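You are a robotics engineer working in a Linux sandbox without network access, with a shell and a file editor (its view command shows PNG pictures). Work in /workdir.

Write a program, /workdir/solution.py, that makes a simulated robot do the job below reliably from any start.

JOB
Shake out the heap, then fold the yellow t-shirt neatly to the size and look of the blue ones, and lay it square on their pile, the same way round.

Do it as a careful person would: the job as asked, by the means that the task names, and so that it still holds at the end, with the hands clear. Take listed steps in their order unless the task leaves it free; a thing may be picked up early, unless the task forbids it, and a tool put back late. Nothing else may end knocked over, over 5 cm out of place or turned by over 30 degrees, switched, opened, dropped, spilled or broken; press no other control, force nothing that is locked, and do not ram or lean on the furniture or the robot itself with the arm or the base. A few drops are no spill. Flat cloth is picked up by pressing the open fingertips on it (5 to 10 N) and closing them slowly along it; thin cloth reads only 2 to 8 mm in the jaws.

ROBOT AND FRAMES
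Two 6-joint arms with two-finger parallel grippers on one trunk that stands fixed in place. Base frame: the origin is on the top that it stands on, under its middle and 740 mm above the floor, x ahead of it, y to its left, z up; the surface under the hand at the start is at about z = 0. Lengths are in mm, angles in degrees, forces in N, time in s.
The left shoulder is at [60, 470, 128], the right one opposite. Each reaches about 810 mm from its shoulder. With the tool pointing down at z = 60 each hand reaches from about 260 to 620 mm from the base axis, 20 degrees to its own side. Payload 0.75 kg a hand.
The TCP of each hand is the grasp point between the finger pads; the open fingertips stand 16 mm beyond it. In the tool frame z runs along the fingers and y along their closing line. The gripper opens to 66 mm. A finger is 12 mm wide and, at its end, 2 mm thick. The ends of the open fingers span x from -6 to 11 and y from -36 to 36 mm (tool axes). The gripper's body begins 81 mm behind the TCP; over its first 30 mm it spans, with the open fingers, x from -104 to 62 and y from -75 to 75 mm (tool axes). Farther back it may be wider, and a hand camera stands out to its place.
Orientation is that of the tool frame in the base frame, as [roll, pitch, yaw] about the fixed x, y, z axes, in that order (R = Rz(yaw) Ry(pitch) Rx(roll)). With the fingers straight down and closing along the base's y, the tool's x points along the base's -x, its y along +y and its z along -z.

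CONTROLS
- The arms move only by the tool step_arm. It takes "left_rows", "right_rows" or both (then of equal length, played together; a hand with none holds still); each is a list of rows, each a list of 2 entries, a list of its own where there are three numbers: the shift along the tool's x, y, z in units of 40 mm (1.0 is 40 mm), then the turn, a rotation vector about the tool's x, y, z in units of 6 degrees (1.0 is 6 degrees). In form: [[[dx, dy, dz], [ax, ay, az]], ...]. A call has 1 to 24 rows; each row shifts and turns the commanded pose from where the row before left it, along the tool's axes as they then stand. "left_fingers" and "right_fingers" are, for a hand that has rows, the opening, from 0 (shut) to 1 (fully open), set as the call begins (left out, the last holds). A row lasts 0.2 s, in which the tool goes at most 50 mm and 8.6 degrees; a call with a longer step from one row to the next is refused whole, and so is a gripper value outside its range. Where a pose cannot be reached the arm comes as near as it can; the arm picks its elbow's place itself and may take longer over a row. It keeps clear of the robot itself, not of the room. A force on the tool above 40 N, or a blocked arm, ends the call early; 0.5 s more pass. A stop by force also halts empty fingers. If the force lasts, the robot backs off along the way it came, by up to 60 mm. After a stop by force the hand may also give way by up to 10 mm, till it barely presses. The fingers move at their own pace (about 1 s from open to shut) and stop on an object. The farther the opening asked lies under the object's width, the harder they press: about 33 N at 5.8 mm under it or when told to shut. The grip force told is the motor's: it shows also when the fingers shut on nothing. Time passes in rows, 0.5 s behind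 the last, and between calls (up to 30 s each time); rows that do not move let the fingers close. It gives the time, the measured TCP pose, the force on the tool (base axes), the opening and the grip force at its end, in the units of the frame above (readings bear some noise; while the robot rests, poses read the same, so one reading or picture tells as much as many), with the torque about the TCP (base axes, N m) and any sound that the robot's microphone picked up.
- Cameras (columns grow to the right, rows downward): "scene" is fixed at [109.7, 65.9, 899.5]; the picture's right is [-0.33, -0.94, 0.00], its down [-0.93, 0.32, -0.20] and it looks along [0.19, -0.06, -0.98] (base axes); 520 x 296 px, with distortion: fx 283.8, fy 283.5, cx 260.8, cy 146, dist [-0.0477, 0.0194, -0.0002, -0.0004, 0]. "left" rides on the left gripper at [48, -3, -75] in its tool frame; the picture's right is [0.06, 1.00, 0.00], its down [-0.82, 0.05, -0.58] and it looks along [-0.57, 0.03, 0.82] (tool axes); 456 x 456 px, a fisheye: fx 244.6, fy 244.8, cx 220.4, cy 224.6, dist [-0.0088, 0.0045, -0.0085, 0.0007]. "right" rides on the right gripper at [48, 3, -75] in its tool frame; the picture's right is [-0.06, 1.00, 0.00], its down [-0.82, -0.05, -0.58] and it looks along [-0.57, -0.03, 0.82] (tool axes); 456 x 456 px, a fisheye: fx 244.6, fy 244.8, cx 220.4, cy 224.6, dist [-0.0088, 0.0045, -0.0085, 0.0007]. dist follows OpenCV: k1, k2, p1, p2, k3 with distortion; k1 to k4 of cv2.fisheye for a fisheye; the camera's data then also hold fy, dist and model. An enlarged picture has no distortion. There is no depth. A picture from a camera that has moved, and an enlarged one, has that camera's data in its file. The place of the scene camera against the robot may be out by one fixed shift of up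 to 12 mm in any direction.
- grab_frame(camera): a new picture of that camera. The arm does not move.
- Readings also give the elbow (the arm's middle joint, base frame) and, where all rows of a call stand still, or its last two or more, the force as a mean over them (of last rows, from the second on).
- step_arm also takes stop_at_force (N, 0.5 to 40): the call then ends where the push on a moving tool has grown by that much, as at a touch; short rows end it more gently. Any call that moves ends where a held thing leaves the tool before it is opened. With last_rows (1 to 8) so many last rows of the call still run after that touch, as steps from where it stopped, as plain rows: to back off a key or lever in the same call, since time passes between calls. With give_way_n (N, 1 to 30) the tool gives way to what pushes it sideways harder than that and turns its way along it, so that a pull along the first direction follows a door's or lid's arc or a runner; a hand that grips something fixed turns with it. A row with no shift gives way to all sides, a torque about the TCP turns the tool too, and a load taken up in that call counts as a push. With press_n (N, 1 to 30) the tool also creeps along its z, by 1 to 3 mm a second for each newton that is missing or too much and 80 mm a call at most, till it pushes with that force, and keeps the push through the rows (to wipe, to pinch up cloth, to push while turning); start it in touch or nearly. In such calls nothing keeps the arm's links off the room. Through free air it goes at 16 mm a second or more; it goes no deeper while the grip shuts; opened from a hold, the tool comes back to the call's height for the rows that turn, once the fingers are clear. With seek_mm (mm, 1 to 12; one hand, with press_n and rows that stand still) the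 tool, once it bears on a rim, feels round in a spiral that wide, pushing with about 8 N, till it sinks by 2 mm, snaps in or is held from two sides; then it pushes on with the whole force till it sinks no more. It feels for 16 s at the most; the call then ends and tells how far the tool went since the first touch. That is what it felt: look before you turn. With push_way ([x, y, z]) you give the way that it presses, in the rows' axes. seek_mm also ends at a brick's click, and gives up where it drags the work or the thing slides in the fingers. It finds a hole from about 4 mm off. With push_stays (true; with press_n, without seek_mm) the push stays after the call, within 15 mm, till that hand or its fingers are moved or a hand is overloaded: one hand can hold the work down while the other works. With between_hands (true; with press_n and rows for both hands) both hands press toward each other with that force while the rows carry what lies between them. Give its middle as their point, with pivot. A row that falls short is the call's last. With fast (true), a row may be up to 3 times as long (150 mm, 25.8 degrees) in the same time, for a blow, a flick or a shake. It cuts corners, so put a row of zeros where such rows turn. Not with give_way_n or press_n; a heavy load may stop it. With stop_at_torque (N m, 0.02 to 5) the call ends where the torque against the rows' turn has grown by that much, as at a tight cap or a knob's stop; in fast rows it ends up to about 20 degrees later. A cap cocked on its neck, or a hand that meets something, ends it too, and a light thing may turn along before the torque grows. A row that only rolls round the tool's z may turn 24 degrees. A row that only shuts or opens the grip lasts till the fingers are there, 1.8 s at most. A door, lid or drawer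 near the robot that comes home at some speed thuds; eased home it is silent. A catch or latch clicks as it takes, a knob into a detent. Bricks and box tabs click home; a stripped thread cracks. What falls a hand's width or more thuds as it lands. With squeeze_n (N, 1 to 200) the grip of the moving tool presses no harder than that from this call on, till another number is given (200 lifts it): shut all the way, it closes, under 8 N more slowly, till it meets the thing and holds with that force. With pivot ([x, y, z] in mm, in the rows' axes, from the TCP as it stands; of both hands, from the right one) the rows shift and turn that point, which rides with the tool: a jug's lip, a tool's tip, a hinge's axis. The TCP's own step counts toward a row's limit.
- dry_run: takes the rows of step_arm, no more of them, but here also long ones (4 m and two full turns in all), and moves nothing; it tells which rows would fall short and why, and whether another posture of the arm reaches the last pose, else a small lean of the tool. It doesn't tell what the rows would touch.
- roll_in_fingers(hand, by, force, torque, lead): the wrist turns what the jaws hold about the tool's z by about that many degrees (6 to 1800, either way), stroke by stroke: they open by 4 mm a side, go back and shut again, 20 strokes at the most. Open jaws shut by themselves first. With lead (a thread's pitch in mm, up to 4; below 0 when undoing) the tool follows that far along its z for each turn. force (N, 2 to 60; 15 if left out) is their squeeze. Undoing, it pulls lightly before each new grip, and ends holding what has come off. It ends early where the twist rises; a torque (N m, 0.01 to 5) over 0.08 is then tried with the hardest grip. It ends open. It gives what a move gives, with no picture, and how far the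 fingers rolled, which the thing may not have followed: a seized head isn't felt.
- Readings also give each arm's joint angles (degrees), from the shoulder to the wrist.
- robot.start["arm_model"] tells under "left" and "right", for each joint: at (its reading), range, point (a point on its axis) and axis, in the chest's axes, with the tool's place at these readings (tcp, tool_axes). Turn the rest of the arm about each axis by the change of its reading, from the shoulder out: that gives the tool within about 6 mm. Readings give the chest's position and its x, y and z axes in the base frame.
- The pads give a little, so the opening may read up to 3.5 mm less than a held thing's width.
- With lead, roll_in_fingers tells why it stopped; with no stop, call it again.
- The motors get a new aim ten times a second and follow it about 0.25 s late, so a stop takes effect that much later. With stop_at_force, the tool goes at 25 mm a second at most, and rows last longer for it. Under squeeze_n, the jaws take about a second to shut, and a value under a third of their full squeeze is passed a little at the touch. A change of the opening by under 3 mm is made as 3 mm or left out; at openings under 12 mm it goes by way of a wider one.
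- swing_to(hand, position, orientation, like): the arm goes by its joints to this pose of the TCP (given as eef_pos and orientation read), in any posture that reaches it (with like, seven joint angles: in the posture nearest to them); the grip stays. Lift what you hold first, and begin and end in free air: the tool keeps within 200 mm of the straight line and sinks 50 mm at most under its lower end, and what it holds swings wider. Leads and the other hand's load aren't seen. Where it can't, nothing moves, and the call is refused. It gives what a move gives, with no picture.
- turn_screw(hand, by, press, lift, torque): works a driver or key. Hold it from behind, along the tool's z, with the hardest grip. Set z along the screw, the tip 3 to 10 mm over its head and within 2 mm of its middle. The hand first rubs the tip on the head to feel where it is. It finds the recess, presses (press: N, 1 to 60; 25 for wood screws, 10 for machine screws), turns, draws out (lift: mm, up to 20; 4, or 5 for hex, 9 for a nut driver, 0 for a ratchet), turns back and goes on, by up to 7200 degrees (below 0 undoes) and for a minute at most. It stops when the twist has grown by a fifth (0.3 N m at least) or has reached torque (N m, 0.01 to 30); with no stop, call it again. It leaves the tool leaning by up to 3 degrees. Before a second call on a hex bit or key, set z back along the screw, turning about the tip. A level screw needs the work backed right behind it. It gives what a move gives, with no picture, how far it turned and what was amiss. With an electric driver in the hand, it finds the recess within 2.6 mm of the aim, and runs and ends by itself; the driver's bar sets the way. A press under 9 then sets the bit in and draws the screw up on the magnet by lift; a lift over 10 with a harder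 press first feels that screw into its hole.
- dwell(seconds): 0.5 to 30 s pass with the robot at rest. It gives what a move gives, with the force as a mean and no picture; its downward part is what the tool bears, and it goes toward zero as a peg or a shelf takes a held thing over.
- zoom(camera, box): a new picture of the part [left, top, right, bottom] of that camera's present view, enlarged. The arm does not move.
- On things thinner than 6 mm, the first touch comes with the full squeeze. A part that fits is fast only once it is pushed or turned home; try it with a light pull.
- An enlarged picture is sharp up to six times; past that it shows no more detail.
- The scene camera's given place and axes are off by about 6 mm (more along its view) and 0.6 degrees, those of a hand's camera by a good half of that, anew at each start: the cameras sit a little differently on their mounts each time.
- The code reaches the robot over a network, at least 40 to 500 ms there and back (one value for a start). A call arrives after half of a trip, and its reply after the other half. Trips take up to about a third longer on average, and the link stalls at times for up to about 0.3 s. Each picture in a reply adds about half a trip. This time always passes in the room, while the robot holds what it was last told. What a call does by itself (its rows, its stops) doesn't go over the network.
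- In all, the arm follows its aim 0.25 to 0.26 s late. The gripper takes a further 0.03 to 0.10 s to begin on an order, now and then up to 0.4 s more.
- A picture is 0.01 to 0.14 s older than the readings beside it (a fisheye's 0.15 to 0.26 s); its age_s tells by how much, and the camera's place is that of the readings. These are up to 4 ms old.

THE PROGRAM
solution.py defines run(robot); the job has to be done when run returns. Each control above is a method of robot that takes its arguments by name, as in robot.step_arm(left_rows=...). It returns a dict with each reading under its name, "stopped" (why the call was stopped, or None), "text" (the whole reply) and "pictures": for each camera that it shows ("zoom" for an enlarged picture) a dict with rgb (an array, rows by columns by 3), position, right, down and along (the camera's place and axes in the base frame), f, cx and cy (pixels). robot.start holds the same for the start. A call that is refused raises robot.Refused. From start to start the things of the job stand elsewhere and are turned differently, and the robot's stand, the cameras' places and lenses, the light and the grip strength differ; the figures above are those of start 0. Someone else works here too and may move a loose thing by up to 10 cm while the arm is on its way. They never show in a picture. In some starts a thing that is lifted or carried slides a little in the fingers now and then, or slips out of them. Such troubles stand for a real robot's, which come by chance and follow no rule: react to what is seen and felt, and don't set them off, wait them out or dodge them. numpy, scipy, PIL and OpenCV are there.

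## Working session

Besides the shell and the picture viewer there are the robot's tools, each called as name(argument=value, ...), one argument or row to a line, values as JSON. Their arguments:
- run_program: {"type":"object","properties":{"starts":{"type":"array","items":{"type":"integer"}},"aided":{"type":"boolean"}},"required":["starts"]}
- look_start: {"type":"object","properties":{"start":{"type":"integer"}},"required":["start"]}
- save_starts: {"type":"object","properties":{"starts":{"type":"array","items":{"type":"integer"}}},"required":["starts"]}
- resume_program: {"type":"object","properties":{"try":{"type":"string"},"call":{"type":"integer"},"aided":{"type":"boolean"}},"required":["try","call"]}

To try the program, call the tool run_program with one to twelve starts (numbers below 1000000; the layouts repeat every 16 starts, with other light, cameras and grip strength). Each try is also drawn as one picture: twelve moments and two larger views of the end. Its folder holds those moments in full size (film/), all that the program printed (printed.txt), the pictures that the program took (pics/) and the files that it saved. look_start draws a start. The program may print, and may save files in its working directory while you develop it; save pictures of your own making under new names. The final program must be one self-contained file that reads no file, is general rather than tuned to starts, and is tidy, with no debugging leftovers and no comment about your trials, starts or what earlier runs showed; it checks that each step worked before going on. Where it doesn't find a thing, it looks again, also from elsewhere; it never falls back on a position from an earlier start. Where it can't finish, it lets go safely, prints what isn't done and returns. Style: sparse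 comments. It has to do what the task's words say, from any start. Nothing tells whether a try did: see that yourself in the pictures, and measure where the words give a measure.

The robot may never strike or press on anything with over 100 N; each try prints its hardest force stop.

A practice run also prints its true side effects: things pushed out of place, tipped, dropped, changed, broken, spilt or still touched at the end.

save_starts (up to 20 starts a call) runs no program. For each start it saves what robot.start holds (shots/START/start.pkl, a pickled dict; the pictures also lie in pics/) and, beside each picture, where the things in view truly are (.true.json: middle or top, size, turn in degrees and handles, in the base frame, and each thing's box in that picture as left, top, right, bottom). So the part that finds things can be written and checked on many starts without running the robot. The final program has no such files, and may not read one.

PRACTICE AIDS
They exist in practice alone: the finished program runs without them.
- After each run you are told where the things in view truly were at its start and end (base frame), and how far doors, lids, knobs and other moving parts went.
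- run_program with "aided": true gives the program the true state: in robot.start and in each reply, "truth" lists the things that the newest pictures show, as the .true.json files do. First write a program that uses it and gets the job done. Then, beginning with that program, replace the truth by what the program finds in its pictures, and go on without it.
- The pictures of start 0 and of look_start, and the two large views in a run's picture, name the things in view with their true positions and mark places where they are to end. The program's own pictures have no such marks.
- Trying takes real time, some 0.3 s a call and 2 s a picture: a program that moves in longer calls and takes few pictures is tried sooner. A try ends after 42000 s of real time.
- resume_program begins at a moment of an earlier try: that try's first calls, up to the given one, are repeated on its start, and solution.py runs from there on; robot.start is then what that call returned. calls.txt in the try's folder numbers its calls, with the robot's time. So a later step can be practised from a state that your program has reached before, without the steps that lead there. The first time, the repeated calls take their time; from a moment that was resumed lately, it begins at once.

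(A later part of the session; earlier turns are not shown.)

```bash
cd /workdir && cat src_v2/f_fold.py src_v2/g_stack.py src_v2/h_job.py; diff src_v2/e_hands.py src/e_hands.py; diff src_v2/e_open.py src/e_open.py
```

```text
# ---------------------------------------------------------------- folding

# The strip tapers, so that its sides overlap at the hem and stay tucked in.
STRIP_WIDTHS = ((70, 192.0), (400, 145.0))
COLLAR_LINE = 190.0


class Folder(Opener):
    """Folds the face-down shirt into a packet."""

    def fold_far_side(self):
        """Turn the far sleeve and side onto the back; gives the outline that the strip should have."""
        arms, lie = self.arms, self.open_out()
        out, down = lie.across * lie.far, lie.down
        line = []
        for depth, width in STRIP_WIDTHS:
            middle = lie.place((0, depth))
            line.append(middle + out * np.clip(width - distance(middle, self.edge_along(middle, -out)), 56, 108))
        normal = along(heading(line[1] - line[0]) + 90)

        cuff, sleeve = 0.79 * down - 0.61 * out, 0.61 * down + 0.79 * out
        tip = self.inside(lie.place(SLEEVE_TIP * (lie.far, 1)), 0)
        places = {"left": self.edge_along(tip - 24 * sleeve + 20 * cuff, -cuff) + 2 * cuff,
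                  "right": self.edge_along(lie.place((lie.far * 100, 420)), out) - 2 * out}
        shifts = {"left": 14 * cuff, "right": -14 * out}
        self.pinch({h: (places[h], heading(shifts[h]) + 90) for h in HANDS}, 0.45, shifts=shifts)

        ways = {}
        for hand, slack in (("left", 20), ("right", 12)):
            start, across = arms.tip(hand)[:2], 2 * (places[hand] + shifts[hand] - line[0]) @ normal - slack
            end = places[hand] + shifts[hand] - normal * across
            ways[hand] = [(*start + (end - start) * k, 16 + 0.425 * across * z)
                          for k, z in ((0.1, 0.5), (0.35, 1), (0.62, 1), (0.87, 0.52), (1, 0))]
        arms.move(ways, {"left": arms.yaw["left"] - 104, "right": arms.yaw["right"]}, pace=36)
        self.release({"left": -25 * (0.79 * down + 0.61 * out), "right": -25 * out}, 0.35)
        arms.park()
        body = lie.parts()[0]
        return clip_polygon(body, (body - line[0]) @ normal)

    def fold_hem(self, outline):
        """Draw the strip into the right hand's reach and turn its hem up to the collar."""
        arms = self.arms
        self.look()
        strip = Band(self.complete([outline]), np.array([0.0, -1.0]))
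        log("strip", round(strip.length()), [round(strip.width(t)) for t in (70, 220, 400)], round(strip.bulge(), 1), view=self.scene); self.robot.tell()
        if strip.length() < 415 or strip.bulge() > 15 or any(abs(strip.width(d) + 5 - w) > 18 for d, w in STRIP_WIDTHS):
            raise Setback("the sides are not folded neatly")

        down = strip.way
        self.clamp({"right": self.edge_along(strip.middle(390), down)}, -down,
                   {"right": wrap(heading(down) + 90) + 180}, {"right": -12 * down}, 30, 0, 3)
        start = arms.tip("right")[:2]
        top = np.array([max(start[0], 275), start[1] + 62 - max(strip.middle(16)[1] - COLLAR_LINE, 20)])
        arms.move({"right": [(*start + (top - start) * k, z) for k, z in ((0.2, 60), (0.5, 120), (1, 180))]}, pace=30)

        points = self.look()
        chest = Band(points[points @ down < np.min(points @ down) + 220], down).middle(70)
        down = unit(top - chest)
        target = self.edge_along(chest, -down) + 20 * down
        log("dragged", target.round(), round(heading(down)), view=self.scene, marks=[target])
        arms.move({"right": [(*top + (target - top) * k, z)
                             for k, z in ((0.3, 175), (0.55, 150), (0.8, 95), (0.95, 48), (1, 22))]},
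                  {"right": arms.yaw["right"] + wrap(heading(down) - heading(strip.way))}, leans=UPRIGHT, pace=30)
        self.release({"right": -26 * down}, 0.4)
        arms.park()

    def packet(self):
        packet = Band(self.look(), np.array([0.0, -1.0]))
        log("half", round(packet.length()), [round(packet.width(t)) for t in (70, packet.length() - 40)], round(packet.bulge(), 1), round(heading(packet.way)), view=self.scene); self.robot.tell()
        if abs(packet.length() - 226) > 20 or not 150 < packet.width(packet.length() - 40) < 200:
            raise Setback("the hem is not folded up neatly")
        return packet


# ---------------------------------------------------------------- stacking

SPLAY = 27.0
PACKET_TOP = PILE_HEIGHT + 12


def reach_fault(pile, corners):
    """How far the pile is from where both hands reach over it, clear of the mast and of the packet's corners."""
    far, near = pile.place((95, 60)), pile.place((-105, 60))
    excess = (distance(far, SHOULDER["left"]) - 660, distance(near, SHOULDER["left"]) - 660,
              145 - (near + 98 * pile.side)[0], PILE_WIDTH / 2 + 50 - pile.locate(corners)[:, 1].min(),
              pile.middle[0] - 335, 2 * (abs(pile.angle - 5) - 15))
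    return np.linalg.norm(np.maximum(excess, 0)) / 22


def place_fault(pile, home):
    return np.linalg.norm([*pile.middle - home.middle, 2.2 * wrap(pile.angle - home.angle)]) / 27


class Stacker(Folder):
    """Slides the pile to where both hands reach it, lays the packet on it and slides it back."""

    home = pile = None

    def find_pile(self, covered=False):
        def fit(view):
            if covered:
                pile = fit_pile(view, view.blue() | view.yellow(), PILE_HEIGHT + 22, self.pile.angle + np.r_[-40, 0, 40])
            else:
                pile = fit_pile(view, view.blue(), PILE_HEIGHT, range(0, 360, 45))
            log("pile", pile.middle.round(), round(pile.angle), round(pile.fit, 3), round(pile.share_seen, 2), self.robot.blues(), view=view, marks=[pile.place(PILE_OUTLINE)])
            return pile

        pile = fit(self.scene_view(PILE_AREA, 34.0))
        for place in ((370, -380), (400, -250)):
            if pile.fit < 0.8 or pile.share_seen < 0.6:
                pile = fit(self.wide_view("right", place, PILE_AREA, 34.0))
        if pile.fit < 0.7:
            raise Setback("the pile of blue shirts is not in sight")
        self.pile = pile
        return pile

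    def push_pile(self, pile, way, length, turn):
        """Slide the pile along an arc with the right hand's open fingertips against its lowest shirt."""
        arms = self.arms
        touch = np.radians(turn) / length * 86 ** 2 * along(way - 90) - PUSH_REACH[way] * along(way)
        track = [pile.pushed(way, length * k, turn * k).place(touch) for k in np.linspace(0, 1, 7)]
        first, last = along(pile.angle + way), along(pile.angle + way + turn)
        start = track[0] - 38 * first
        yaw = free_yaw("right", track[3], heading(-first - last)) - turn / 2
        log("push", way, length, round(turn))
        arms.move({"right": [(*start, 140), (*start, 100)]}, {"right": yaw}, 1.0, leans={"right": first * 28})
        self.check_pile(pile)
        arms.move({"right": [(*start, 9), (*track[0] - 10 * first, 6)]}, pace=30)
        arms.move({"right": [(*place, 6) for place in track[1:]]}, {"right": yaw + turn}, leans={"right": last * 28},
                  pace=24)
        arms.move({"right": [(*track[-1] - 18 * last, 10), (*track[-1] - 34 * last, 140)]})
        arms.park()

    def check_pile(self, pile):
        view = self.scene_view(PILE_AREA, 34.0)
        if has_moved(ndimage.binary_dilation(pile.silhouette(view, PILE_HEIGHT), iterations=7), view.blue()):
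            raise Miss("the pile has been moved")

    def shift_pile(self, fault, covered=False):
        """Push the pile until its fault is small; gives its pose."""
        for _ in range(6):
            pile = self.find_pile(covered)
            if fault(pile) < 1:
                return pile
            first = self.home is None
            self.home = self.home or pile
            try:
                self.push_pile(pile, *pile.best_push(fault))
            except Setback as trouble:
                print("Pushing again:", trouble); log("SETBACK", trouble)
                if first and isinstance(trouble, Miss):
                    self.home = None
                self.let_go()
        raise Setback("the pile cannot be slid into place")

    def return_pile(self, covered):
        if self.home:
            self.shift_pile(lambda pile: place_fault(pile, self.home), covered)
            self.home = None

    def stack(self):
        """Turn the packet face up onto the pile; gives the pile's pose."""
        packet = self.packet()
        corners = packet.sides(packet.length() - 20) + 20 * packet.way
        pile = self.shift_pile(lambda p: reach_fault(p, corners))
        packet = self.packet()
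        self.carry(packet, heading(-packet.way), 0, pile, (0, 0))
        return pile

    def carry(self, packet, first, floor, pile, correction):
        """Lift the packet by the corners of its fold, facing one way at first, and draw it onto the pile."""
        arms, down, length = self.arms, packet.way, packet.length()
        middle, half = packet.middle(length - 40), packet.width(length - 40) / 2 - 20
        last = first + wrap(pile.angle - first)

        def splay(angle, tilt=0.0):
            return {h: along(angle - 90 * sign) * SPLAY - down * tilt for h, sign in SIDES.items()}

        def both(stations):
            return {h: [(*place + along(angle + 90) * sign * half, z) for place, angle, z in stations]
                    for h, sign in SIDES.items()}

        edges = {h: self.edge_along(way[0][:2], down) for h, way in both([(middle, first, 0)]).items()}
        self.clamp(edges, -down, dict.fromkeys(HANDS, first - 90), splay(first, 12), 32, floor, 8)
        snap(self, HANDS, "fold")
        held, hang = np.mean([arms.tip(h)[:2] for h in HANDS], axis=0), length - 22
        high, end = PILE_HEIGHT + hang + 26, np.array([length / 2 - 13, 0]) + correction
        arms.move(both([(held - down * k, first, z) for k, z in ((5, floor + 60), (25, floor + 0.7 * hang), (55, high))]),
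                  leans=splay(first), pace=36)
        start, above = held - down * 55, pile.place(end - (hang + 2, 0))
        arms.move(both([(start + (above - start) * k, first + (last - first) * k, high)
                        for k in np.linspace(0.2, 1, 5)]), dict.fromkeys(HANDS, last - 90),
                  leans=splay(last), pace=36, rest=3)
        self.check_hold(HANDS)
        self.check_pile(pile); self.robot.tell()
        arms.move(both([(pile.place(end - (hang * k, 0)), last, PILE_HEIGHT + 8 + hang * z)
                        for k, z in ((0.98, 0.97), (0.79, 0.92), (0.56, 0.78), (0.29, 0.52), (0.07, 0.2), (0, 0.03))]),
                  pace=26)
        self.release(dict.fromkeys(HANDS, 26 * pile.ahead), 0.45)
        arms.move({h: [arms.tip(h, True) + (-40, 90 * sign, 60)] for h, sign in SIDES.items()})
        arms.park()


# ---------------------------------------------------------------- the job

ROUNDS = 1


class Job(Stacker):
    def misfit(self, pile):
        """The largest distance of an edge of the laid shirt from the pile's, and how far anything sticks out."""
        shirt = Band(self.look(PACKET_TOP), pile.ahead)
        depths = pile.locate(shirt.points)[:, 0]
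        sides = np.array([pile.locate(shirt.sides(depth))[:, 1] for depth in (70, shirt.length() - 30)])
        errors = np.r_[(sides - np.array([-1, 1]) * (PILE_WIDTH / 2 - 3)).ravel(), depths.min() + 114, depths.max() - 112]
        log("laid", errors.round(), round(shirt.bulge(), 1), round(wrap(heading(shirt.way) - pile.angle), 1), self.robot.blues(), view=self.scene, marks=[pile.place(PILE_OUTLINE)]); self.robot.tell()
        return np.abs(errors).max(), shirt.bulge()

    def attempt(self):
        pile = self.find_pile()
        self.hem_line = np.clip(pile.place(PILE_OUTLINE)[:, 1].max() + 48, -170, -95)
        outline = self.persist(self.fold_far_side)
        self.persist(lambda: self.fold_hem(outline))
        pile = self.persist(self.stack)
        self.misfit(pile)
        self.return_pile(True)

    def do(self):
        self.arms.park()
        for _ in range(ROUNDS):
            try:
                return self.attempt()
            except Setback as trouble:
                print("Starting over:", trouble); log("SETBACK", trouble)
                self.let_go()
25a26,47
> class Grip:
>     """Where the open fingertips come down, how the hand stands, and how it sweeps and presses while closing."""
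> 
>     def __init__(self, place, yaw, lean, sweep, push):
>         self.place, self.yaw, self.lean, self.sweep, self.push = place, yaw, lean, sweep, push
> 
> 
> def ridge(hand, place, way):
>     """A grip that pinches up a ridge of cloth, along the way if the hand can turn so."""
>     return Grip(place, grip_yaw(hand, place, way), np.zeros(2), np.zeros(2), PRESS)
> 
> 
> def scoop(hand, edge, inward, yaw, lean, opening=OPENING):
>     """A grip on all layers at an edge: the outer finger comes down beside them and sweeps in beneath."""
>     half = 33 * opening
>     place = edge + inward * (half - 14)
>     outward = along(yaw) * np.sign(along(yaw) @ along(bearing(hand, place)))
>     leans = lean + np.outer(np.arange(55), outward)
>     lacking = np.linalg.norm(reaching_leans(hand, [(*place, 14)] * len(leans), leans) - leans, axis=1)
>     return Grip(place, free_yaw(hand, place, yaw), leans[np.argmax(lacking < 0.5)], inward * half, LIGHT_PRESS)
> 
> 
38c60,61
<         score = shared - PRIOR * np.sum(shifts ** 2, axis=-1) - 0.5 * turn ** 2
---
>         possible = cv2.matchTemplate(np.abs(known), np.abs(patch), cv2.TM_CCORR)
>         score = shared - 0.9 * possible - 0.06 * np.sum(shifts ** 2, axis=-1) - 0.5 * turn ** 2
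40,41c63
<         possible = cv2.matchTemplate(np.abs(known), np.abs(patch), cv2.TM_CCORR)[best]
<         matches.append((score[best], shifts[best] @ axes, shared[best] / (possible + 1), turn))
---
>         matches.append((score[best], shifts[best] @ axes, shared[best] / (possible[best] + 1)))
123,128c145,149
<     def pinch(self, grips, opening=OPENING, floor=0.0, height=0.0, travel=100.0, leans=None, shifts=None):
<         """Pinch cloth of some height on a firm floor; grips gives each hand's place and wanted yaw."""
<         arms, ways, yaws = self.arms, {}, {}
<         for hand, (place, wanted) in grips.items():
<             yaws[hand] = wanted if leans else grip_yaw(hand, place, wanted)
<             behind = place + 20 * along(yaws[hand])
---
>     def pinch(self, grips, opening=OPENING, floor=0.0, height=0.0, travel=100.0):
>         """Take hold of cloth of some height on a firm floor, each hand with its grip."""
>         arms, ways = self.arms, {}
>         for hand, grip in grips.items():
>             beyond = grip.place + 20 * along(grip.yaw)
130,135c151,157
<             ways[hand] = [(x, y, max(z, floor + travel - 30)), (*behind, floor + travel),
<                           (*behind, floor + height + HOVER)]
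<         arms.move(ways, yaws, opening, rest=1, leans=leans or UPRIGHT)
<         for hand, (place, _) in grips.items():
<             self.sight(hand, place, floor + height + 4)
<         aims = {h: grips[h][0] + (arms.tip(h, True) - arms.tip(h))[:2] for h in grips}
---
>             ways[hand] = [(x, y, max(z, floor + travel - 30)), (*beyond, floor + travel),
>                           (*beyond, floor + height + HOVER)]
>         arms.move(ways, {h: grip.yaw for h, grip in grips.items()}, opening, rest=1,
>                   leans={h: grip.lean for h, grip in grips.items()})
>         for hand, grip in grips.items():
>             self.sight(hand, grip.place, floor + height + 4)
>         aims = {h: grip.place + arms.lag(h)[:2] for h, grip in grips.items()}
137,141c159,165
<         self.press(list(grips), LIGHT_PRESS if leans else PRESS)
<         if not floor + height:
<             for hand in grips:
<                 arms.offset[hand][2] += np.clip(arms.tip(hand)[2], -8, 8) / 2
<         self.close(shifts or dict.fromkeys(grips, (0.0, 0.0)), LIGHT_PRESS if shifts else PRESS)
---
>         for push in sorted({grip.push for grip in grips.values()}):
>             sweeps = {h: grip.sweep for h, grip in grips.items() if grip.push == push}
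>             self.press(sweeps, push)
>             for hand in sweeps:
>                 if push == PRESS and not floor:
>                     arms.offset[hand][2] += np.clip(arms.tip(hand)[2], -8, 8) / 2
>             self.close(sweeps, push)
144,149d167
<     def clamp(self, edges, inward, yaws, leans, bite, floor, height):
<         """Close on all layers at an edge, the outer finger sweeping in beneath them."""
<         opening = bite + 14
<         grips = {h: (place + inward * (bite - opening / 2), yaws[h]) for h, place in edges.items()}
<         self.pinch(grips, opening / 66, floor, height, leans=leans, shifts=dict.fromkeys(edges, inward * opening / 2))
< 
158c176
<     def close(self, shifts, push):
---
>     def close(self, sweeps, push):
161,162c179,180
<             arms.play({h: [(arms.command[h][0] + np.r_[np.multiply(shift, part), 0], arms.command[h][1])
<                            for part in (0.3, 0.6, 0.85, 1, 1)] for h, shift in shifts.items()}, 0.0, press_n=push)
---
>             arms.play({h: [(arms.command[h][0] + np.r_[sweep * part, 0], arms.command[h][1])
>                            for part in (0.3, 0.6, 0.85, 1, 1)] for h, sweep in sweeps.items()}, 0.0, press_n=push)
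164c182
<             arms.stay(list(shifts), 4, 0.0)
---
>             arms.stay(sweeps, 4, 0.0)
167c185
<         return 1.0 < self.arms.width(hand) < 14
---
>         return 0.6 < self.arms.width(hand) < 14
11c11,12
< FOLD_LINE = np.array([(97, 45), (70, 423)], float)
---
> FOLD_LINE = np.array([(93, 45), (87, 411)], float)
> BRUSH = (-22, 0)
17c18
<     hem_line = -135.0
---
>     hem_line = -200.0
26c27
<             if flat and not face_up and np.abs(lie.beyond_fold(FOLD_LINE * (-lie.far, 1))).max() < 17:
---
>             if flat and not face_up and np.abs(lie.beyond_fold(FOLD_LINE * (-lie.far, 1))).max() < 14:
33c34
<                     self.lay_by(grips, SIDE_LINE, 262, shake=lie.fit < 0.935)
---
>                     self.lay_by_side(grips, shake=lie.fit < 0.935)
98c99
<                         {"left": -60.0, "right": 70.0}, shake=True)
---
>                         {"left": -60.0, "right": 70.0}, True, dict.fromkeys(HANDS, BRUSH))
106c107
<         self.pinch({"left": (place, heading(place - centre))}, floor=floor, travel=140)
---
>         self.pinch({"left": ridge("left", place, heading(place - centre))}, floor=floor, travel=140)
119c120
<         self.pinch({"right": (end, heading(held - end))})
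---
>         self.pinch({"right": ridge("right", end, heading(held - end))})
121a123,127
>     def lay_by_side(self, places, shake):
>         """Lay the shirt out flat by a shoulder and the hem's corner below it."""
>         way = heading(places["right"] - places["left"])
>         self.lay_by({h: ridge(h, place, way) for h, place in places.items()}, SIDE_LINE, 262, shake)
> 
125,126c131,134
<         self.lay_by({"left": self.edge_along(top + 25 * lie.down, -lie.down) + 17 * lie.down,
<                      "right": self.edge_along(hem - 25 * lie.down, lie.down) - 14 * lie.down}, FOLD_LINE, 246, False)
---
>         out, down = lie.across * lie.far, lie.down
>         hem = self.edge_along(self.edge_along(hem, out) - out * (HEM_CORNER[0] - FOLD_LINE[1, 0]), down)
>         self.lay_by({"left": ridge("left", self.edge_along(top + 25 * down, -down) + 17 * down, heading(down)),
>                      "right": scoop("right", hem, -down, heading(out), -8 * down)}, FOLD_LINE, 238, False)
130,137c138,146
<         way = heading(grips["right"] - grips["left"])
<         log("lay", grips, round(distance(*grips.values())), view=self.scene, marks=list(grips.values()))
<         self.pinch({h: (place, way) for h, place in grips.items()})
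<         span = np.clip(distance(*grips.values()) - distance(*line), 0, 12) + line[1, 1] - line[0, 1] - 4
<         ends = {"left": np.array([middle - line[0, 0], self.hem_line + span]),
<                 "right": np.array([middle - line[1, 0], self.hem_line])}
<         turn = wrap(heading(ends["right"] - ends["left"]) - way)
<         self.spread(ends, {h: self.arms.yaw[h] + turn for h in HANDS}, shake)
---
>         top, hem = (grips[h].place + grips[h].sweep for h in HANDS)
>         log("lay", top.round(), hem.round(), round(distance(top, hem)), view=self.scene, marks=[top, hem])
>         self.pinch(grips)
>         span = np.clip(distance(top, hem) - distance(*line), 0, 12) + line[1, 1] - line[0, 1] - 4
>         end = self.hem_line + HEM_CORNER[1] - line[1, 1]
>         ends = {"left": np.array([middle - line[0, 0], end + span]), "right": np.array([middle - line[1, 0], end])}
>         turn = wrap(heading(ends["right"] - ends["left"]) - heading(hem - top))
>         self.spread(ends, {h: self.arms.yaw[h] + turn for h in HANDS}, shake,
>                     {h: (0, -24) if grip.sweep.any() else BRUSH for h, grip in grips.items()})
139c148
<     def spread(self, ends, yaws, shake):
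---
>     def spread(self, ends, yaws, shake, sweeps):
155c164
<         self.release(dict.fromkeys(HANDS, (-22, 0)), 0.35)
---
>         self.release(sweeps, 0.35)
```

```bash
cd /workdir && ls runs | tail -5; ls runs/030* | head -30; cat dev/story.py dev/ends.py; python3 dev/story.py 030 0 2 | cut -c1-200
```

```text
032_start19
032_start20
032_start21
032_start22
032_start24
runs/030_start0:
calls.txt
film.png
log.txt
printed.txt
rec.pkl
solution.py
v01_pile.png
v02_lie.png
v03_sight.png
v04_rope.png
v05_sight.png
v06_lie.png
v07_lay.png
v08_sight.png
v09_sight.png
v10_lie.png
v11_lay.png
v12_sight.png
v13_sight.png
v14_lie.png
v15_sight.png
v16_sight.png
v17_strip.png
v18_sight.png
v19_dragged.png
v20_half.png
v21_pile.png
v22_pile.png
v23_half.png
import sys,glob,re
# usage: story.py run [starts]  one line per decision
run=int(sys.argv[1]); want=sys.argv[2].split(',') if len(sys.argv)>2 else None
for d in sorted(glob.glob('/workdir/runs/%03d_*'%run),key=lambda d:int(d.split('start')[-1])):
    s=d.split('start')[-1]
    if want and s not in want: continue
    t=0; out=[]; L=open(d+'/log.txt').read().split('\n'); last=''
    for l in L:
        m=re.search(r't=([\d.]+)',l)
        if l.startswith('  [') and m:
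            t=float(m.group(1)); w=re.findall(r'w([\d.]+) g',l)
            if ' 5r P' in l: out.append('w'+'/'.join(w))
            tail=re.sub(r'.*g[\d.]+ ?','',l).strip()
            if tail: out.append('STOP:'+tail[:40])
        elif '> lie' in l:
            m=re.match(r'<v(\d+)> lie \[(.*)\] ([\d.]+) (\w+) (\w+)',l); v=m.group(2).replace('.','').split()
            out.append(f"\n   v{m.group(1)} t{t:.0f} fit{m.group(3)} {'F' if m.group(4)=='True' else '-'}{'U' if m.group(5)=='True' else '-'} ({','.join(v)})")
        elif '> rope' in l: out.append('rope'+l.split()[-1])
        elif '> lay ' in l: out.append('lay'+l.split()[-1])
        elif l.startswith('SETBACK'): out.append('!'+l[8:50])
        elif re.search('> (strip|half|laid)',l): out.append(f'\n   t{t:.0f} '+l[:75])
        elif l.startswith('push'): out.append(l)
    print('==',s,'end t',t,' '.join(out))
import pickle,numpy as np,sys,glob
for f in ('a_head',): exec(open(f'/workdir/src/{f}.py').read())
for d in sorted(glob.glob('/workdir/runs/%03d_*'%int(sys.argv[1])),key=lambda d:int(d.split('start')[-1])):
    R=pickle.load(open(d+'/rec.pkl','rb')); T=R[-1]['truth']
    if not T: continue
    Y=[t for t in T if 'yellow' in t['name']]; B=sorted([t for t in T if 'blue' in t['name']],key=lambda t:-t['centre'][2])
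    if not Y or not B or Y[0]['centre'][2]<40: continue
    Y=Y[0]; B=B[0]; M=np.array([along(B['yaw']-90),along(B['yaw'])]); loc=lambda p:(np.array(p)[...,:2]-B['centre'][:2])@M.T
    C=loc(Y['corners']); C=C[np.argsort((np.degrees(np.arctan2(C[:,1],C[:,0])))%360)]
    print(d.split('start')[-1].rjust(3),'ctr',loc(Y['centre']).round().astype(int),'neck',loc(Y['neck']).round().astype(int),'FL,BL,BR,FR',C.round().astype(int).tolist(),'top',Y['top_z'],Y['centre'][2],Y['lies_open'],'hem',loc(Y['own_corners'])[:2].round().astype(int).tolist(),'slv',loc(Y['own_corners'])[2:].round().astype(int).tolist())
== 0 end t 220.3 
   v02 t2 fit0.399 -- (192,88,41,180,-0) w4.5 rope437 w3.1 
   v06 t60 fit0.907 -- (208,89,210,46,61) lay363 w2.2/2.8 
   v10 t88 fit0.954 FU (245,35,268,-2,130) lay388 w3.4/3.1 
   v14 t115 fit0.974 F- (224,33,271,3,81) w1.7/2.5 
   t138 <v17> strip 439 [182, 165, 142] 2.2 w5.0 
   t167 <v20> half 217 [182, 165] 2.1 -79 push 90 162 9 
   t180 <v23> half 217 [182, 165] 2.2 -79 w5.0/6.2 
   t208 <v28> laid [  5.  -7.  17. -12.  20.  20.] 3.6 1.1 [([282.0, -180.0, 31.0], push 270 174 -14
```

```bash
cd /workdir && cat dev/mock.py; cat dev/vs.py; cat src_v2/d_tpile.py | sed -n 25,45p
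```

```text
import sys,pickle,json,numpy as np,importlib.util,os,time
from scipy.spatial.transform import Rotation as Rot
src=open('/workdir/dev/lib0.py').read().split('class Rig')[0]; exec(src)
class Mock:
    class Refused(Exception): pass
    def __init__(s,n=0):
        s.start=pickle.load(open(f'/workdir/shots/{n}/start.pkl','rb')); s.r={k:v for k,v in s.start.items() if k!='pictures'}
        s.truth=json.load(open(f'/workdir/shots/{n}/pics/000_scene.true.json'))['things']; s.start['truth']=s.truth; s.r['truth']=s.truth
        s.c={h:(np.array(s.r[h+'_eef_pos'],float),Rot.from_euler('xyz',s.r[h+'_orientation'],degrees=True)) for h in HANDS}; s.t=0; s.n=0
    def step_arm(s,**k):
        s.n+=1; assert s.n<900
        L={len(k[h+'_rows']) for h in HANDS if h+'_rows' in k}; assert len(L)==1 and 1<=min(L)<=24,L
        s.t+=0.7+0.2*min(L); m=3 if k.get('fast') else 1
        for h in HANDS:
            p,R=s.c[h]
            for i,(d,a) in enumerate(k.get(h+'_rows',[])):
                assert np.linalg.norm(d)*40<=50*m and np.linalg.norm(a)*6<=8.6*m,(d,a)
                p=p+R.apply(d)*40; R=R*Rot.from_rotvec(np.array(a)*6,degrees=True); q=joints(h,p,R.as_matrix())
                if not(170<q['D']<600 and q['q2']<68 and -100<q['q6']<122 and abs(q['q7'])<172): print('MOCK unreachable',s.n,h,i,p.round(),{a:round(b) for a,b in q.items()})
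            if 'press_n' in k and h+'_rows' in k and p[2]<45: p=np.array([p[0],p[1],16.])
            s.c[h]=(p,R); s.r[h+'_eef_pos']=p.tolist(); s.r[h+'_orientation']=R.as_euler('xyz',degrees=True).tolist()
            s.r[h+'_force']=[0,0,11 if 'press_n' in k else 0]
            if h+'_fingers' in k: s.r[h+'_grip_width']=max(3.5,66*k[h+'_fingers'])
        s.r['time_s']=round(s.t,1)
        return dict(s.r,stopped=None,text='')
    def dwell(s,seconds): return dict(s.r,stopped=None,text='')
    def grab_frame(s,camera):
        if camera=='scene' and os.environ.get('SCENE'):
            run,k=os.environ['SCENE'].split(':'); r=[r for r in pickle.load(open(run+'/rec.pkl','rb')) if r['n']==int(k)][0]; return dict(pictures={camera:r['pic']},truth=r['truth'],stopped=None)
        return dict(pictures={camera:s.start['pictures'][camera]},truth=s.truth,stopped=None)
    def zoom(s,camera,box):
        if SEQ:
            import glob
            run,st,v=(SEQ.pop(0) if len(SEQ)>1 else SEQ[0]).split(':'); R=pickle.load(open(glob.glob('/workdir/runs/%03d_start%s'%(int(run),st))[0]+'/rec.pkl','rb'))
            r=[r for r in R if r['v']==int(v)-1 and r['name']=='zoom'][-1]; return dict(pictures={'zoom':r['pic']},truth=r['truth'],stopped=None)
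        return dict(pictures={'zoom':s.start['pictures'][camera]},truth=s.truth,stopped=None)
SEQ=sys.argv[2:]
if __name__=='__main__':
    n=int(sys.argv[1]) if len(sys.argv)>1 else 0
    d=f'/workdir/tmp/mock_start{n}'; os.makedirs(d,exist_ok=True); os.chdir(d); open('log.txt','w')
    sp=importlib.util.spec_from_file_location('sol','/workdir/solution.py'); M=importlib.util.module_from_spec(sp); sp.loader.exec_module(M)
    M.register=lambda *a:(np.zeros(2),1.0)
    if hasattr(M,'Stacker'):
        T=[t for t in json.load(open(f'/workdir/shots/{n}/pics/000_scene.true.json'))['things'] if 'blue' in t['name']]; T=max(T,key=lambda t:t['centre'][2]); P=[M.Pile(*T['centre'][:2],T['yaw']-90)]
        def fp(s,covered=False): s.pile=P[0]; return P[0]
        pp=M.Stacker.push_pile
        def push(s,pile,*a): pp(s,pile,*a); P[0]=pile.pushed(*a)
        M.Stacker.find_pile=fp; M.Stacker.push_pile=push; M.Stacker.check_pile=lambda *a:0
    r=Mock(n); t=time.time(); M.run(r); print('mock done',r.n,'calls',round(r.t),'s; cpu',round(time.time()-t,1))
import sys,glob,cv2,numpy as np,os,re
# usage: vs.py run [starts|all] [regex] [height]
run=sys.argv[1]
if run=='last': run=sorted(glob.glob('/workdir/runs/*'))[-1].split('/')[-1][:3]
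ds=sorted(glob.glob('/workdir/runs/%03d_*'%int(run)),key=lambda d:int(d.split('start')[-1]))
if len(sys.argv)>2 and sys.argv[2]!='all': ds=[d for d in ds if d.split('start')[-1] in sys.argv[2].split(',')]
pat=sys.argv[3] if len(sys.argv)>3 else '.'; h=int(sys.argv[4]) if len(sys.argv)>4 else 260
sl=sys.argv[5] if len(sys.argv)>5 else ':'
W=1990; rows=[]; row=[]; w=0
for d in ds:
    fs=[f for f in sorted(glob.glob(d+'/v[0-9]*.png')) if re.search(pat,os.path.basename(f))]; fs=eval('fs[%s]'%sl)
    for f in fs:
        im=cv2.imread(f)
        if im.shape[:2]==(340,440): im=im[15:315,25:395]
        im=cv2.resize(im,(int(im.shape[1]*h/im.shape[0]),h),interpolation=cv2.INTER_AREA)
        cv2.putText(im,d.split('start')[-1]+' '+os.path.basename(f)[1:-4],(3,13),0,0.45,(0,0,255),1,cv2.LINE_AA)
        if w+im.shape[1]>W: rows.append(row); row=[]; w=0
        row.append(im); w+=im.shape[1]
    if len(sys.argv)>6 and row: rows.append(row); row=[]; w=0
if row: rows.append(row)
rows=[np.hstack(r) for r in rows]; W=max(r.shape[1] for r in rows)
im=np.vstack([np.pad(r,((0,2),(0,W-r.shape[1]),(0,0))) for r in rows]); cv2.imwrite('/workdir/tmp/m.png',im); print(im.shape)

    def locate(self, places):
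        return (np.asarray(places, float) - self.middle) @ np.array([self.ahead, self.side]).T

    def silhouette(self, view, top):
        layers = [view.shown_at(self.place(PILE_OUTLINE), height) for height in (6, top / 2, top - 8)]
        return paint(layers, view.seen.shape, view.origin, CELL)

    def pushed(self, way, length, turn):
        return Pile(*self.middle + length * along(self.angle + way + turn / 2), self.angle + turn)

    def best_push(self, fault):
        """The way, length and turn of the push along an arc that leaves the least fault."""
        pushes = [(way, length, length * bend) for way in PUSH_REACH for length in range(12, 330, 6)
                  for bend in np.linspace(-0.22, 0.22, 17)]
        return min(pushes, key=lambda push: fault(self.pushed(*push)) + push[1] / 2000)


def fit_pile(view, mask, top, angles):
    """The pile whose silhouette covers the mask best; its fit is 0 where too little of it shows."""
    if mask.sum() * CELL ** 2 < 6000:
```

```bash
cd /workdir && python3 dev/story.py 030 | cut -c1-220; python3 dev/ends.py 30
```

```text
== 0 end t 220.3 
   v02 t2 fit0.399 -- (192,88,41,180,-0) w4.5 rope437 w3.1 
   v06 t60 fit0.907 -- (208,89,210,46,61) lay363 w2.2/2.8 
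   v10 t88 fit0.954 FU (245,35,268,-2,130) lay388 w3.4/3.1 
   v14 t115 fit0.974 F- (224,33,271,3,81) w1.7/2.5 
   t138 <v17> strip 439 [182, 165, 142] 2.2 w5.0 
   t167 <v20> half 217 [182, 165] 2.1 -79 push 90 162 9 
   t180 <v23> half 217 [182, 165] 2.2 -79 w5.0/6.2 
   t208 <v28> laid [  5.  -7.  17. -12.  20.  20.] 3.6 1.1 [([282.0, -180.0, 31.0], push 270 174 -14
== 1 end t 124.2 
   v02 t3 fit0.401 -- (126,18,360,297,0) w3.3 rope440 w3.3 
   v06 t53 fit0.957 -- (182,104,218,44,57) lay367 w3.8/2.4 
   v10 t82 fit0.977 FU (249,43,270,358,135) lay382 w3.8/3.6 
   v14 t108 fit0.978 F- (229,31,272,3,84) w1.1/2.5 !the left hand holds no cloth
== 2 end t 250.7 
   v03 t6 fit0.406 -- (248,45,41,180,-0) w5.0 rope440 w3.8 
   v07 t54 fit0.922 -- (185,103,216,47,61) lay367 w3.0/2.1 
   v11 t81 fit0.934 -U (245,48,264,6,131) lay362 w4.6/3.4 
   v15 t110 fit0.95 F- (250,26,267,361,143) lay375 w3.8/3.8 
   v19 t135 fit0.961 FU (236,47,271,-4,134) lay393 w4.0/4.0 
   v23 t160 fit0.96 F- (216,36,273,2,77) w2.2/2.1 
   t176 <v26> strip 445 [181, 160, 138] 1.4 w5.7 
   t199 <v29> half 223 [181, 160] 0.9 -75 push 90 174 -14 
   t215 <v33> half 223 [182, 161] 0.7 -76 w7.2/7.0 
   t239 <v38> laid [ 14.  11.  21. -11.  -1.  20.] 2.6 -2.7 [([260.0, -176.0, 31.0] push 270 192 21
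== 3 end t 302.0 
   v02 t3 fit0.41 -- (85,-62,273,84,7) w4.8 rope353 
   v05 t29 fit0.764 -- (265,355,73,180,-2) w6.1 rope375 w3.6 
   v09 t87 fit0.92 -- (142,123,13,260,54) w4.0 rope468 w2.3 
   v13 t134 fit0.94 -- (188,117,210,46,71) lay354 w2.9/3.0 
   v17 t164 fit0.963 FU (252,69,267,-3,137) lay377 w4.0/3.6 
   v21 t192 fit0.93 -- (242,76,274,0,82) lay329 w4.4/3.0 
   v25 t222 fit0.941 FU (235,72,264,359,116) lay384 w3.2/2.5 
   v29 t249 fit0.896 -- (231,68,266,6,71) w4.2 rope425 w2.7 !the shirt does not lie open
== 4 end t 232.4 
   v02 t3 fit0.362 -- (143,75,237,-0,-0) w3.4 rope441 w3.8 
   v06 t60 fit0.949 -- (168,101,218,45,56) lay362 w2.6/3.8 
   v10 t92 fit0.963 FU (259,19,265,1,145) lay387 w3.7/3.7 
   v14 t120 fit0.96 F- (233,24,270,3,86) w2.9/2.1 
   t140 <v17> strip 439 [196, 168, 142] 4.0 w4.8 
   t173 <v20> half 217 [196, 172] 2.6 -82 push 90 180 -25 
   t187 <v23> half 217 [196, 172] 2.3 -82 w1.8/7.4 
   t218 <v28> laid [-18.  15.   4. -16.  12.  19.] 3.8 -2.1 [([269.0, -168.0, 31.0] push 270 180 30
== 5 end t 342.2 
   v02 t3 fit0.35 -- (177,109,35,180,0) w4.0 rope461 w3.3 
   v06 t62 fit0.941 -- (185,114,216,44,42) lay359 w3.6/3.6 
   v10 t94 fit0.948 FU (250,28,263,3,134) lay381 w4.0/4.6 
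   v14 t123 fit0.976 F- (240,25,270,4,86) w0.0/2.0 
   v17 t138 fit0.982 F- (244,22,272,4,86) w2.3/2.3 
   t159 <v20> strip 435 [193, 174, 151] 2.1 w4.6 
   t184 <v23> half 221 [194, 175] 2.6 -83 push 90 162 22 push 180 192 42 push 270 48 0 
   t224 <v28> half 222 [195, 175] 1.2 -89 w0.0/0.0 
   t241 <v31> half 223 [195, 176] 1.0 -91 push 270 42 -5 
   t253 <v34> half 226 [194, 176] 1.6 -98 w0.0/0.0 
   t270 <v37> half 225 [194, 175] 1.2 -98 push 270 24 -3 push 90 12 -2 !right hand out of reach, approached as far push 90 12 -2 !right hand out of reach, approached as far push 90 12 -2 !right hand out of reach, approac
== 6 end t 318.9 
   v02 t3 fit0.38 -- (209,90,219,0,0) w3.3 rope440 w3.1 
   v06 t52 fit0.867 -- (196,93,215,45,41) lay341 w3.3/4.0 
   v10 t85 fit0.935 -U (220,40,264,4,107) lay357 w3.8/3.1 
   v14 t120 fit0.972 F- (234,33,269,-3,126) lay366 w3.8/3.3 
   v18 t147 fit0.974 FU (234,47,272,-5,125) lay383 w3.4/4.2 
   v22 t179 fit0.976 F- (215,34,273,2,69) w0.0/1.9 
   v25 t192 fit0.982 F- (217,34,274,363,66) w1.9/2.1 
   t211 <v28> strip 434 [172, 154, 141] 3.1 w0.0 
   t227 <v30> strip 430 [173, 154, 139] 3.0 w5.0 
   t256 <v33> half 217 [173, 159] 7.0 -78 push 90 174 38 
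   t270 <v36> half 217 [173, 159] 6.6 -78 w7.3/5.8 
   t298 <v41> laid [ 18. -13.  21. -18.   4.  32.] 2.5 -0.3 [([317.0, -155.0, 31.0] push 270 186 -41 push 180 36 -2
== 7 end t 205.8 
   v02 t2 fit0.397 -- (318,-82,41,-0,0) w4.4 rope422 w3.4 
   v06 t54 fit0.927 -- (173,102,219,46,51) lay358 w3.7/3.7 
   v10 t87 fit0.956 FU (243,36,264,3,134) lay377 w3.1/3.7 
   v14 t111 fit0.974 F- (233,27,270,6,85) w2.0/2.0 
   t129 <v17> strip 440 [188, 165, 142] 1.8 w3.7 
   t152 <v20> half 220 [188, 170] 3.7 -79 push 90 252 -7 
   t166 <v23> half 220 [188, 170] 3.9 -79 w5.1/5.1 
   t193 <v28> laid [-0. 13. 25. -8.  6. 25.] 1.0 0.8 [([281.0, -161.0, 31.0], 6.0), push 270 270 7
== 8 end t 267.3 
   v02 t2 fit0.378 -- (220,89,235,360,0) w3.2 rope458 w3.4 
   v06 t48 fit0.917 -- (176,103,214,45,42) lay360 w4.2/3.1 
   v10 t85 fit0.943 FU (271,73,265,6,141) lay383 w3.7/3.7 
   v14 t110 fit0.964 F- (260,68,266,7,106) lay371 w3.7/3.6 
   v18 t140 fit0.965 FU (259,68,263,359,144) lay391 w4.1/4.1 
   v22 t166 fit0.967 F- (244,69,265,5,92) w0.0/2.4 
   v25 t178 fit0.974 F- (245,66,266,6,88) w2.6/2.2 
   t195 <v28> strip 442 [202, 183, 154] 2.8 w2.7 
   t219 <v31> half 226 [202, 186] 2.0 -90 push 90 126 -28 
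   t231 <v34> half 226 [202, 186] 2.0 -90 w1.9/6.0 
   t256 <v39> laid [ -5.  -6.  -5. -21. -18.  18.] 7.9 -2.7 [([231.0, -173.0, 31.0] push 270 120 26
== 9 end t 207.1 
   v02 t3 fit0.353 -- (193,37,233,-0,-0) w5.8 rope425 w2.9 
   v06 t52 fit0.935 -- (155,106,224,44,51) lay361 w3.2/3.2 
   v10 t85 fit0.975 FU (245,31,268,356,138) lay378 w3.8/4.1 
   v14 t112 fit0.978 F- (230,25,272,3,80) w2.0/1.8 
   t130 <v17> strip 436 [191, 170, 147] 1.7 w3.8 
   t155 <v20> half 231 [191, 175] 1.1 -83 push 90 156 17 
   t169 <v23> half 231 [191, 174] 1.2 -83 w6.7/4.9 
   t196 <v28> laid [-6. -5. 21.  1.  2. 21.] 14.6 5.7 [([283.0, -202.0, 31.0], 17.0 push 270 156 -30
== 10 end t 227.9 
   v02 t3 fit0.363 -- (142,80,233,-0,-0) w3.4 rope454 w3.6 
   v06 t55 fit0.936 -- (172,108,218,45,45) lay359 w2.6/3.1 
   v10 t86 fit0.971 FU (272,25,265,0,158) lay387 w4.1/4.1 
   v14 t112 fit0.962 F- (239,36,267,5,89) w0.0/2.0 
   v17 t125 fit0.972 F- (242,33,267,6,87) w3.1/2.0 
   t145 <v20> strip 444 [195, 174, 147] 2.7 w4.4 
   t170 <v23> half 220 [196, 176] 1.7 -84 push 90 174 -33 
   t184 <v26> half 219 [196, 176] 1.7 -84 w1.5/3.6 
   t215 <v31> laid [-20.  16.  12. -16.  -6.   9.] 3.3 -0.3 [([241.0, -152.0, 31.0] push 270 186 20
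== 11 end t 241.7 
   v02 t3 fit0.416 -- (122,57,306,359,1) w3.5 rope455 w3.4 
   v06 t57 fit0.959 -- (178,113,216,45,56) lay364 w3.6/2.9 
   v10 t90 fit0.969 FU (245,33,270,-3,138) lay385 w4.6/4.6 
   v14 t119 fit0.969 F- (237,32,270,364,79) w0.0/2.4 
   v17 t134 fit0.977 F- (241,28,271,4,77) w2.2/2.2 
   t155 <v20> strip 440 [192, 168, 146] 4.5 w5.2 
   t182 <v23> half 222 [191, 170] 0.9 -85 push 90 234 32 
   t198 <v26> half 222 [191, 170] 0.9 -85 w6.0/6.9 
   t228 <v31> laid [10. -4. 16. -1. 13. 26.] 7.6 2.6 [([305.0, -184.0, 31.0], 18.0) push 270 246 -41
  0 ctr [26 -2] neck [-81   1] FL,BL,BR,FR [[123, 73], [-74, 89], [-76, -93], [112, -71]] top 83.0 58.0 0.25 hem [[-73, -28], [-56, 11]] slv [[-28, -54], [-11, 33]]
  2 ctr [22  4] neck [-96  25] FL,BL,BR,FR [[121, 75], [-86, 103], [-94, -77], [102, -67]] top 83.0 59.0 0.27 hem [[-62, -6], [-36, 1]] slv [[-43, -43], [-27, 34]]
  4 ctr [15 -6] neck [-92 -12] FL,BL,BR,FR [[122, 69], [-76, 97], [-74, -113], [111, -78]] top 80.0 58.0 0.28 hem [[-73, -76], [-76, 38]] slv [[-65, -13], [-41, 15]]
  6 ctr [29 -2] neck [-94  11] FL,BL,BR,FR [[125, 70], [-84, 85], [-93, -77], [112, -66]] top 85.0 60.0 0.24 hem [[-53, -18], [-18, -6]] slv [[-48, -59], [10, 10]]
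  7 ctr [18  7] neck [-101    8] FL,BL,BR,FR [[115, 78], [-91, 96], [-87, -94], [123, -43]] top 83.0 57.0 0.28 hem [[-69, -48], [-42, 30]] slv [[-49, -9], [-49, 35]]
  8 ctr [ 13 -12] neck [-111  -56] FL,BL,BR,FR [[92, 74], [-107, 89], [-102, -96], [106, -89]] top 93.0 56.0 0.3 hem [[-40, -56], [-60, 45]] slv [[-99, -19], [-4, 6]]
  9 ctr [29  4] neck [-104   -5] FL,BL,BR,FR [[119, 91], [-117, 50], [-91, -99], [114, -69]] top 85.0 59.0 0.29 hem [[-28, -44], [2, 54]] slv [[-42, -20], [-2, 18]]
 10 ctr [3 2] neck [-101   -4] FL,BL,BR,FR [[99, 72], [-91, 98], [-77, -108], [113, -61]] top 90.0 58.0 0.28 hem [[-78, -71], [-101, 62]] slv [[-93, 18], [-45, 16]]
 11 ctr [34  3] neck [-89   2] FL,BL,BR,FR [[126, 71], [-79, 90], [-64, -93], [120, -79]] top 87.0 59.0 0.27 hem [[-48, -14], [-33, 42]] slv [[-42, -39], [-1, 45]]
```

```bash
cd /workdir && python3 dev/vs.py 30 all 'strip|half|laid' 250
```

```text
(2268, 1705, 3)
```

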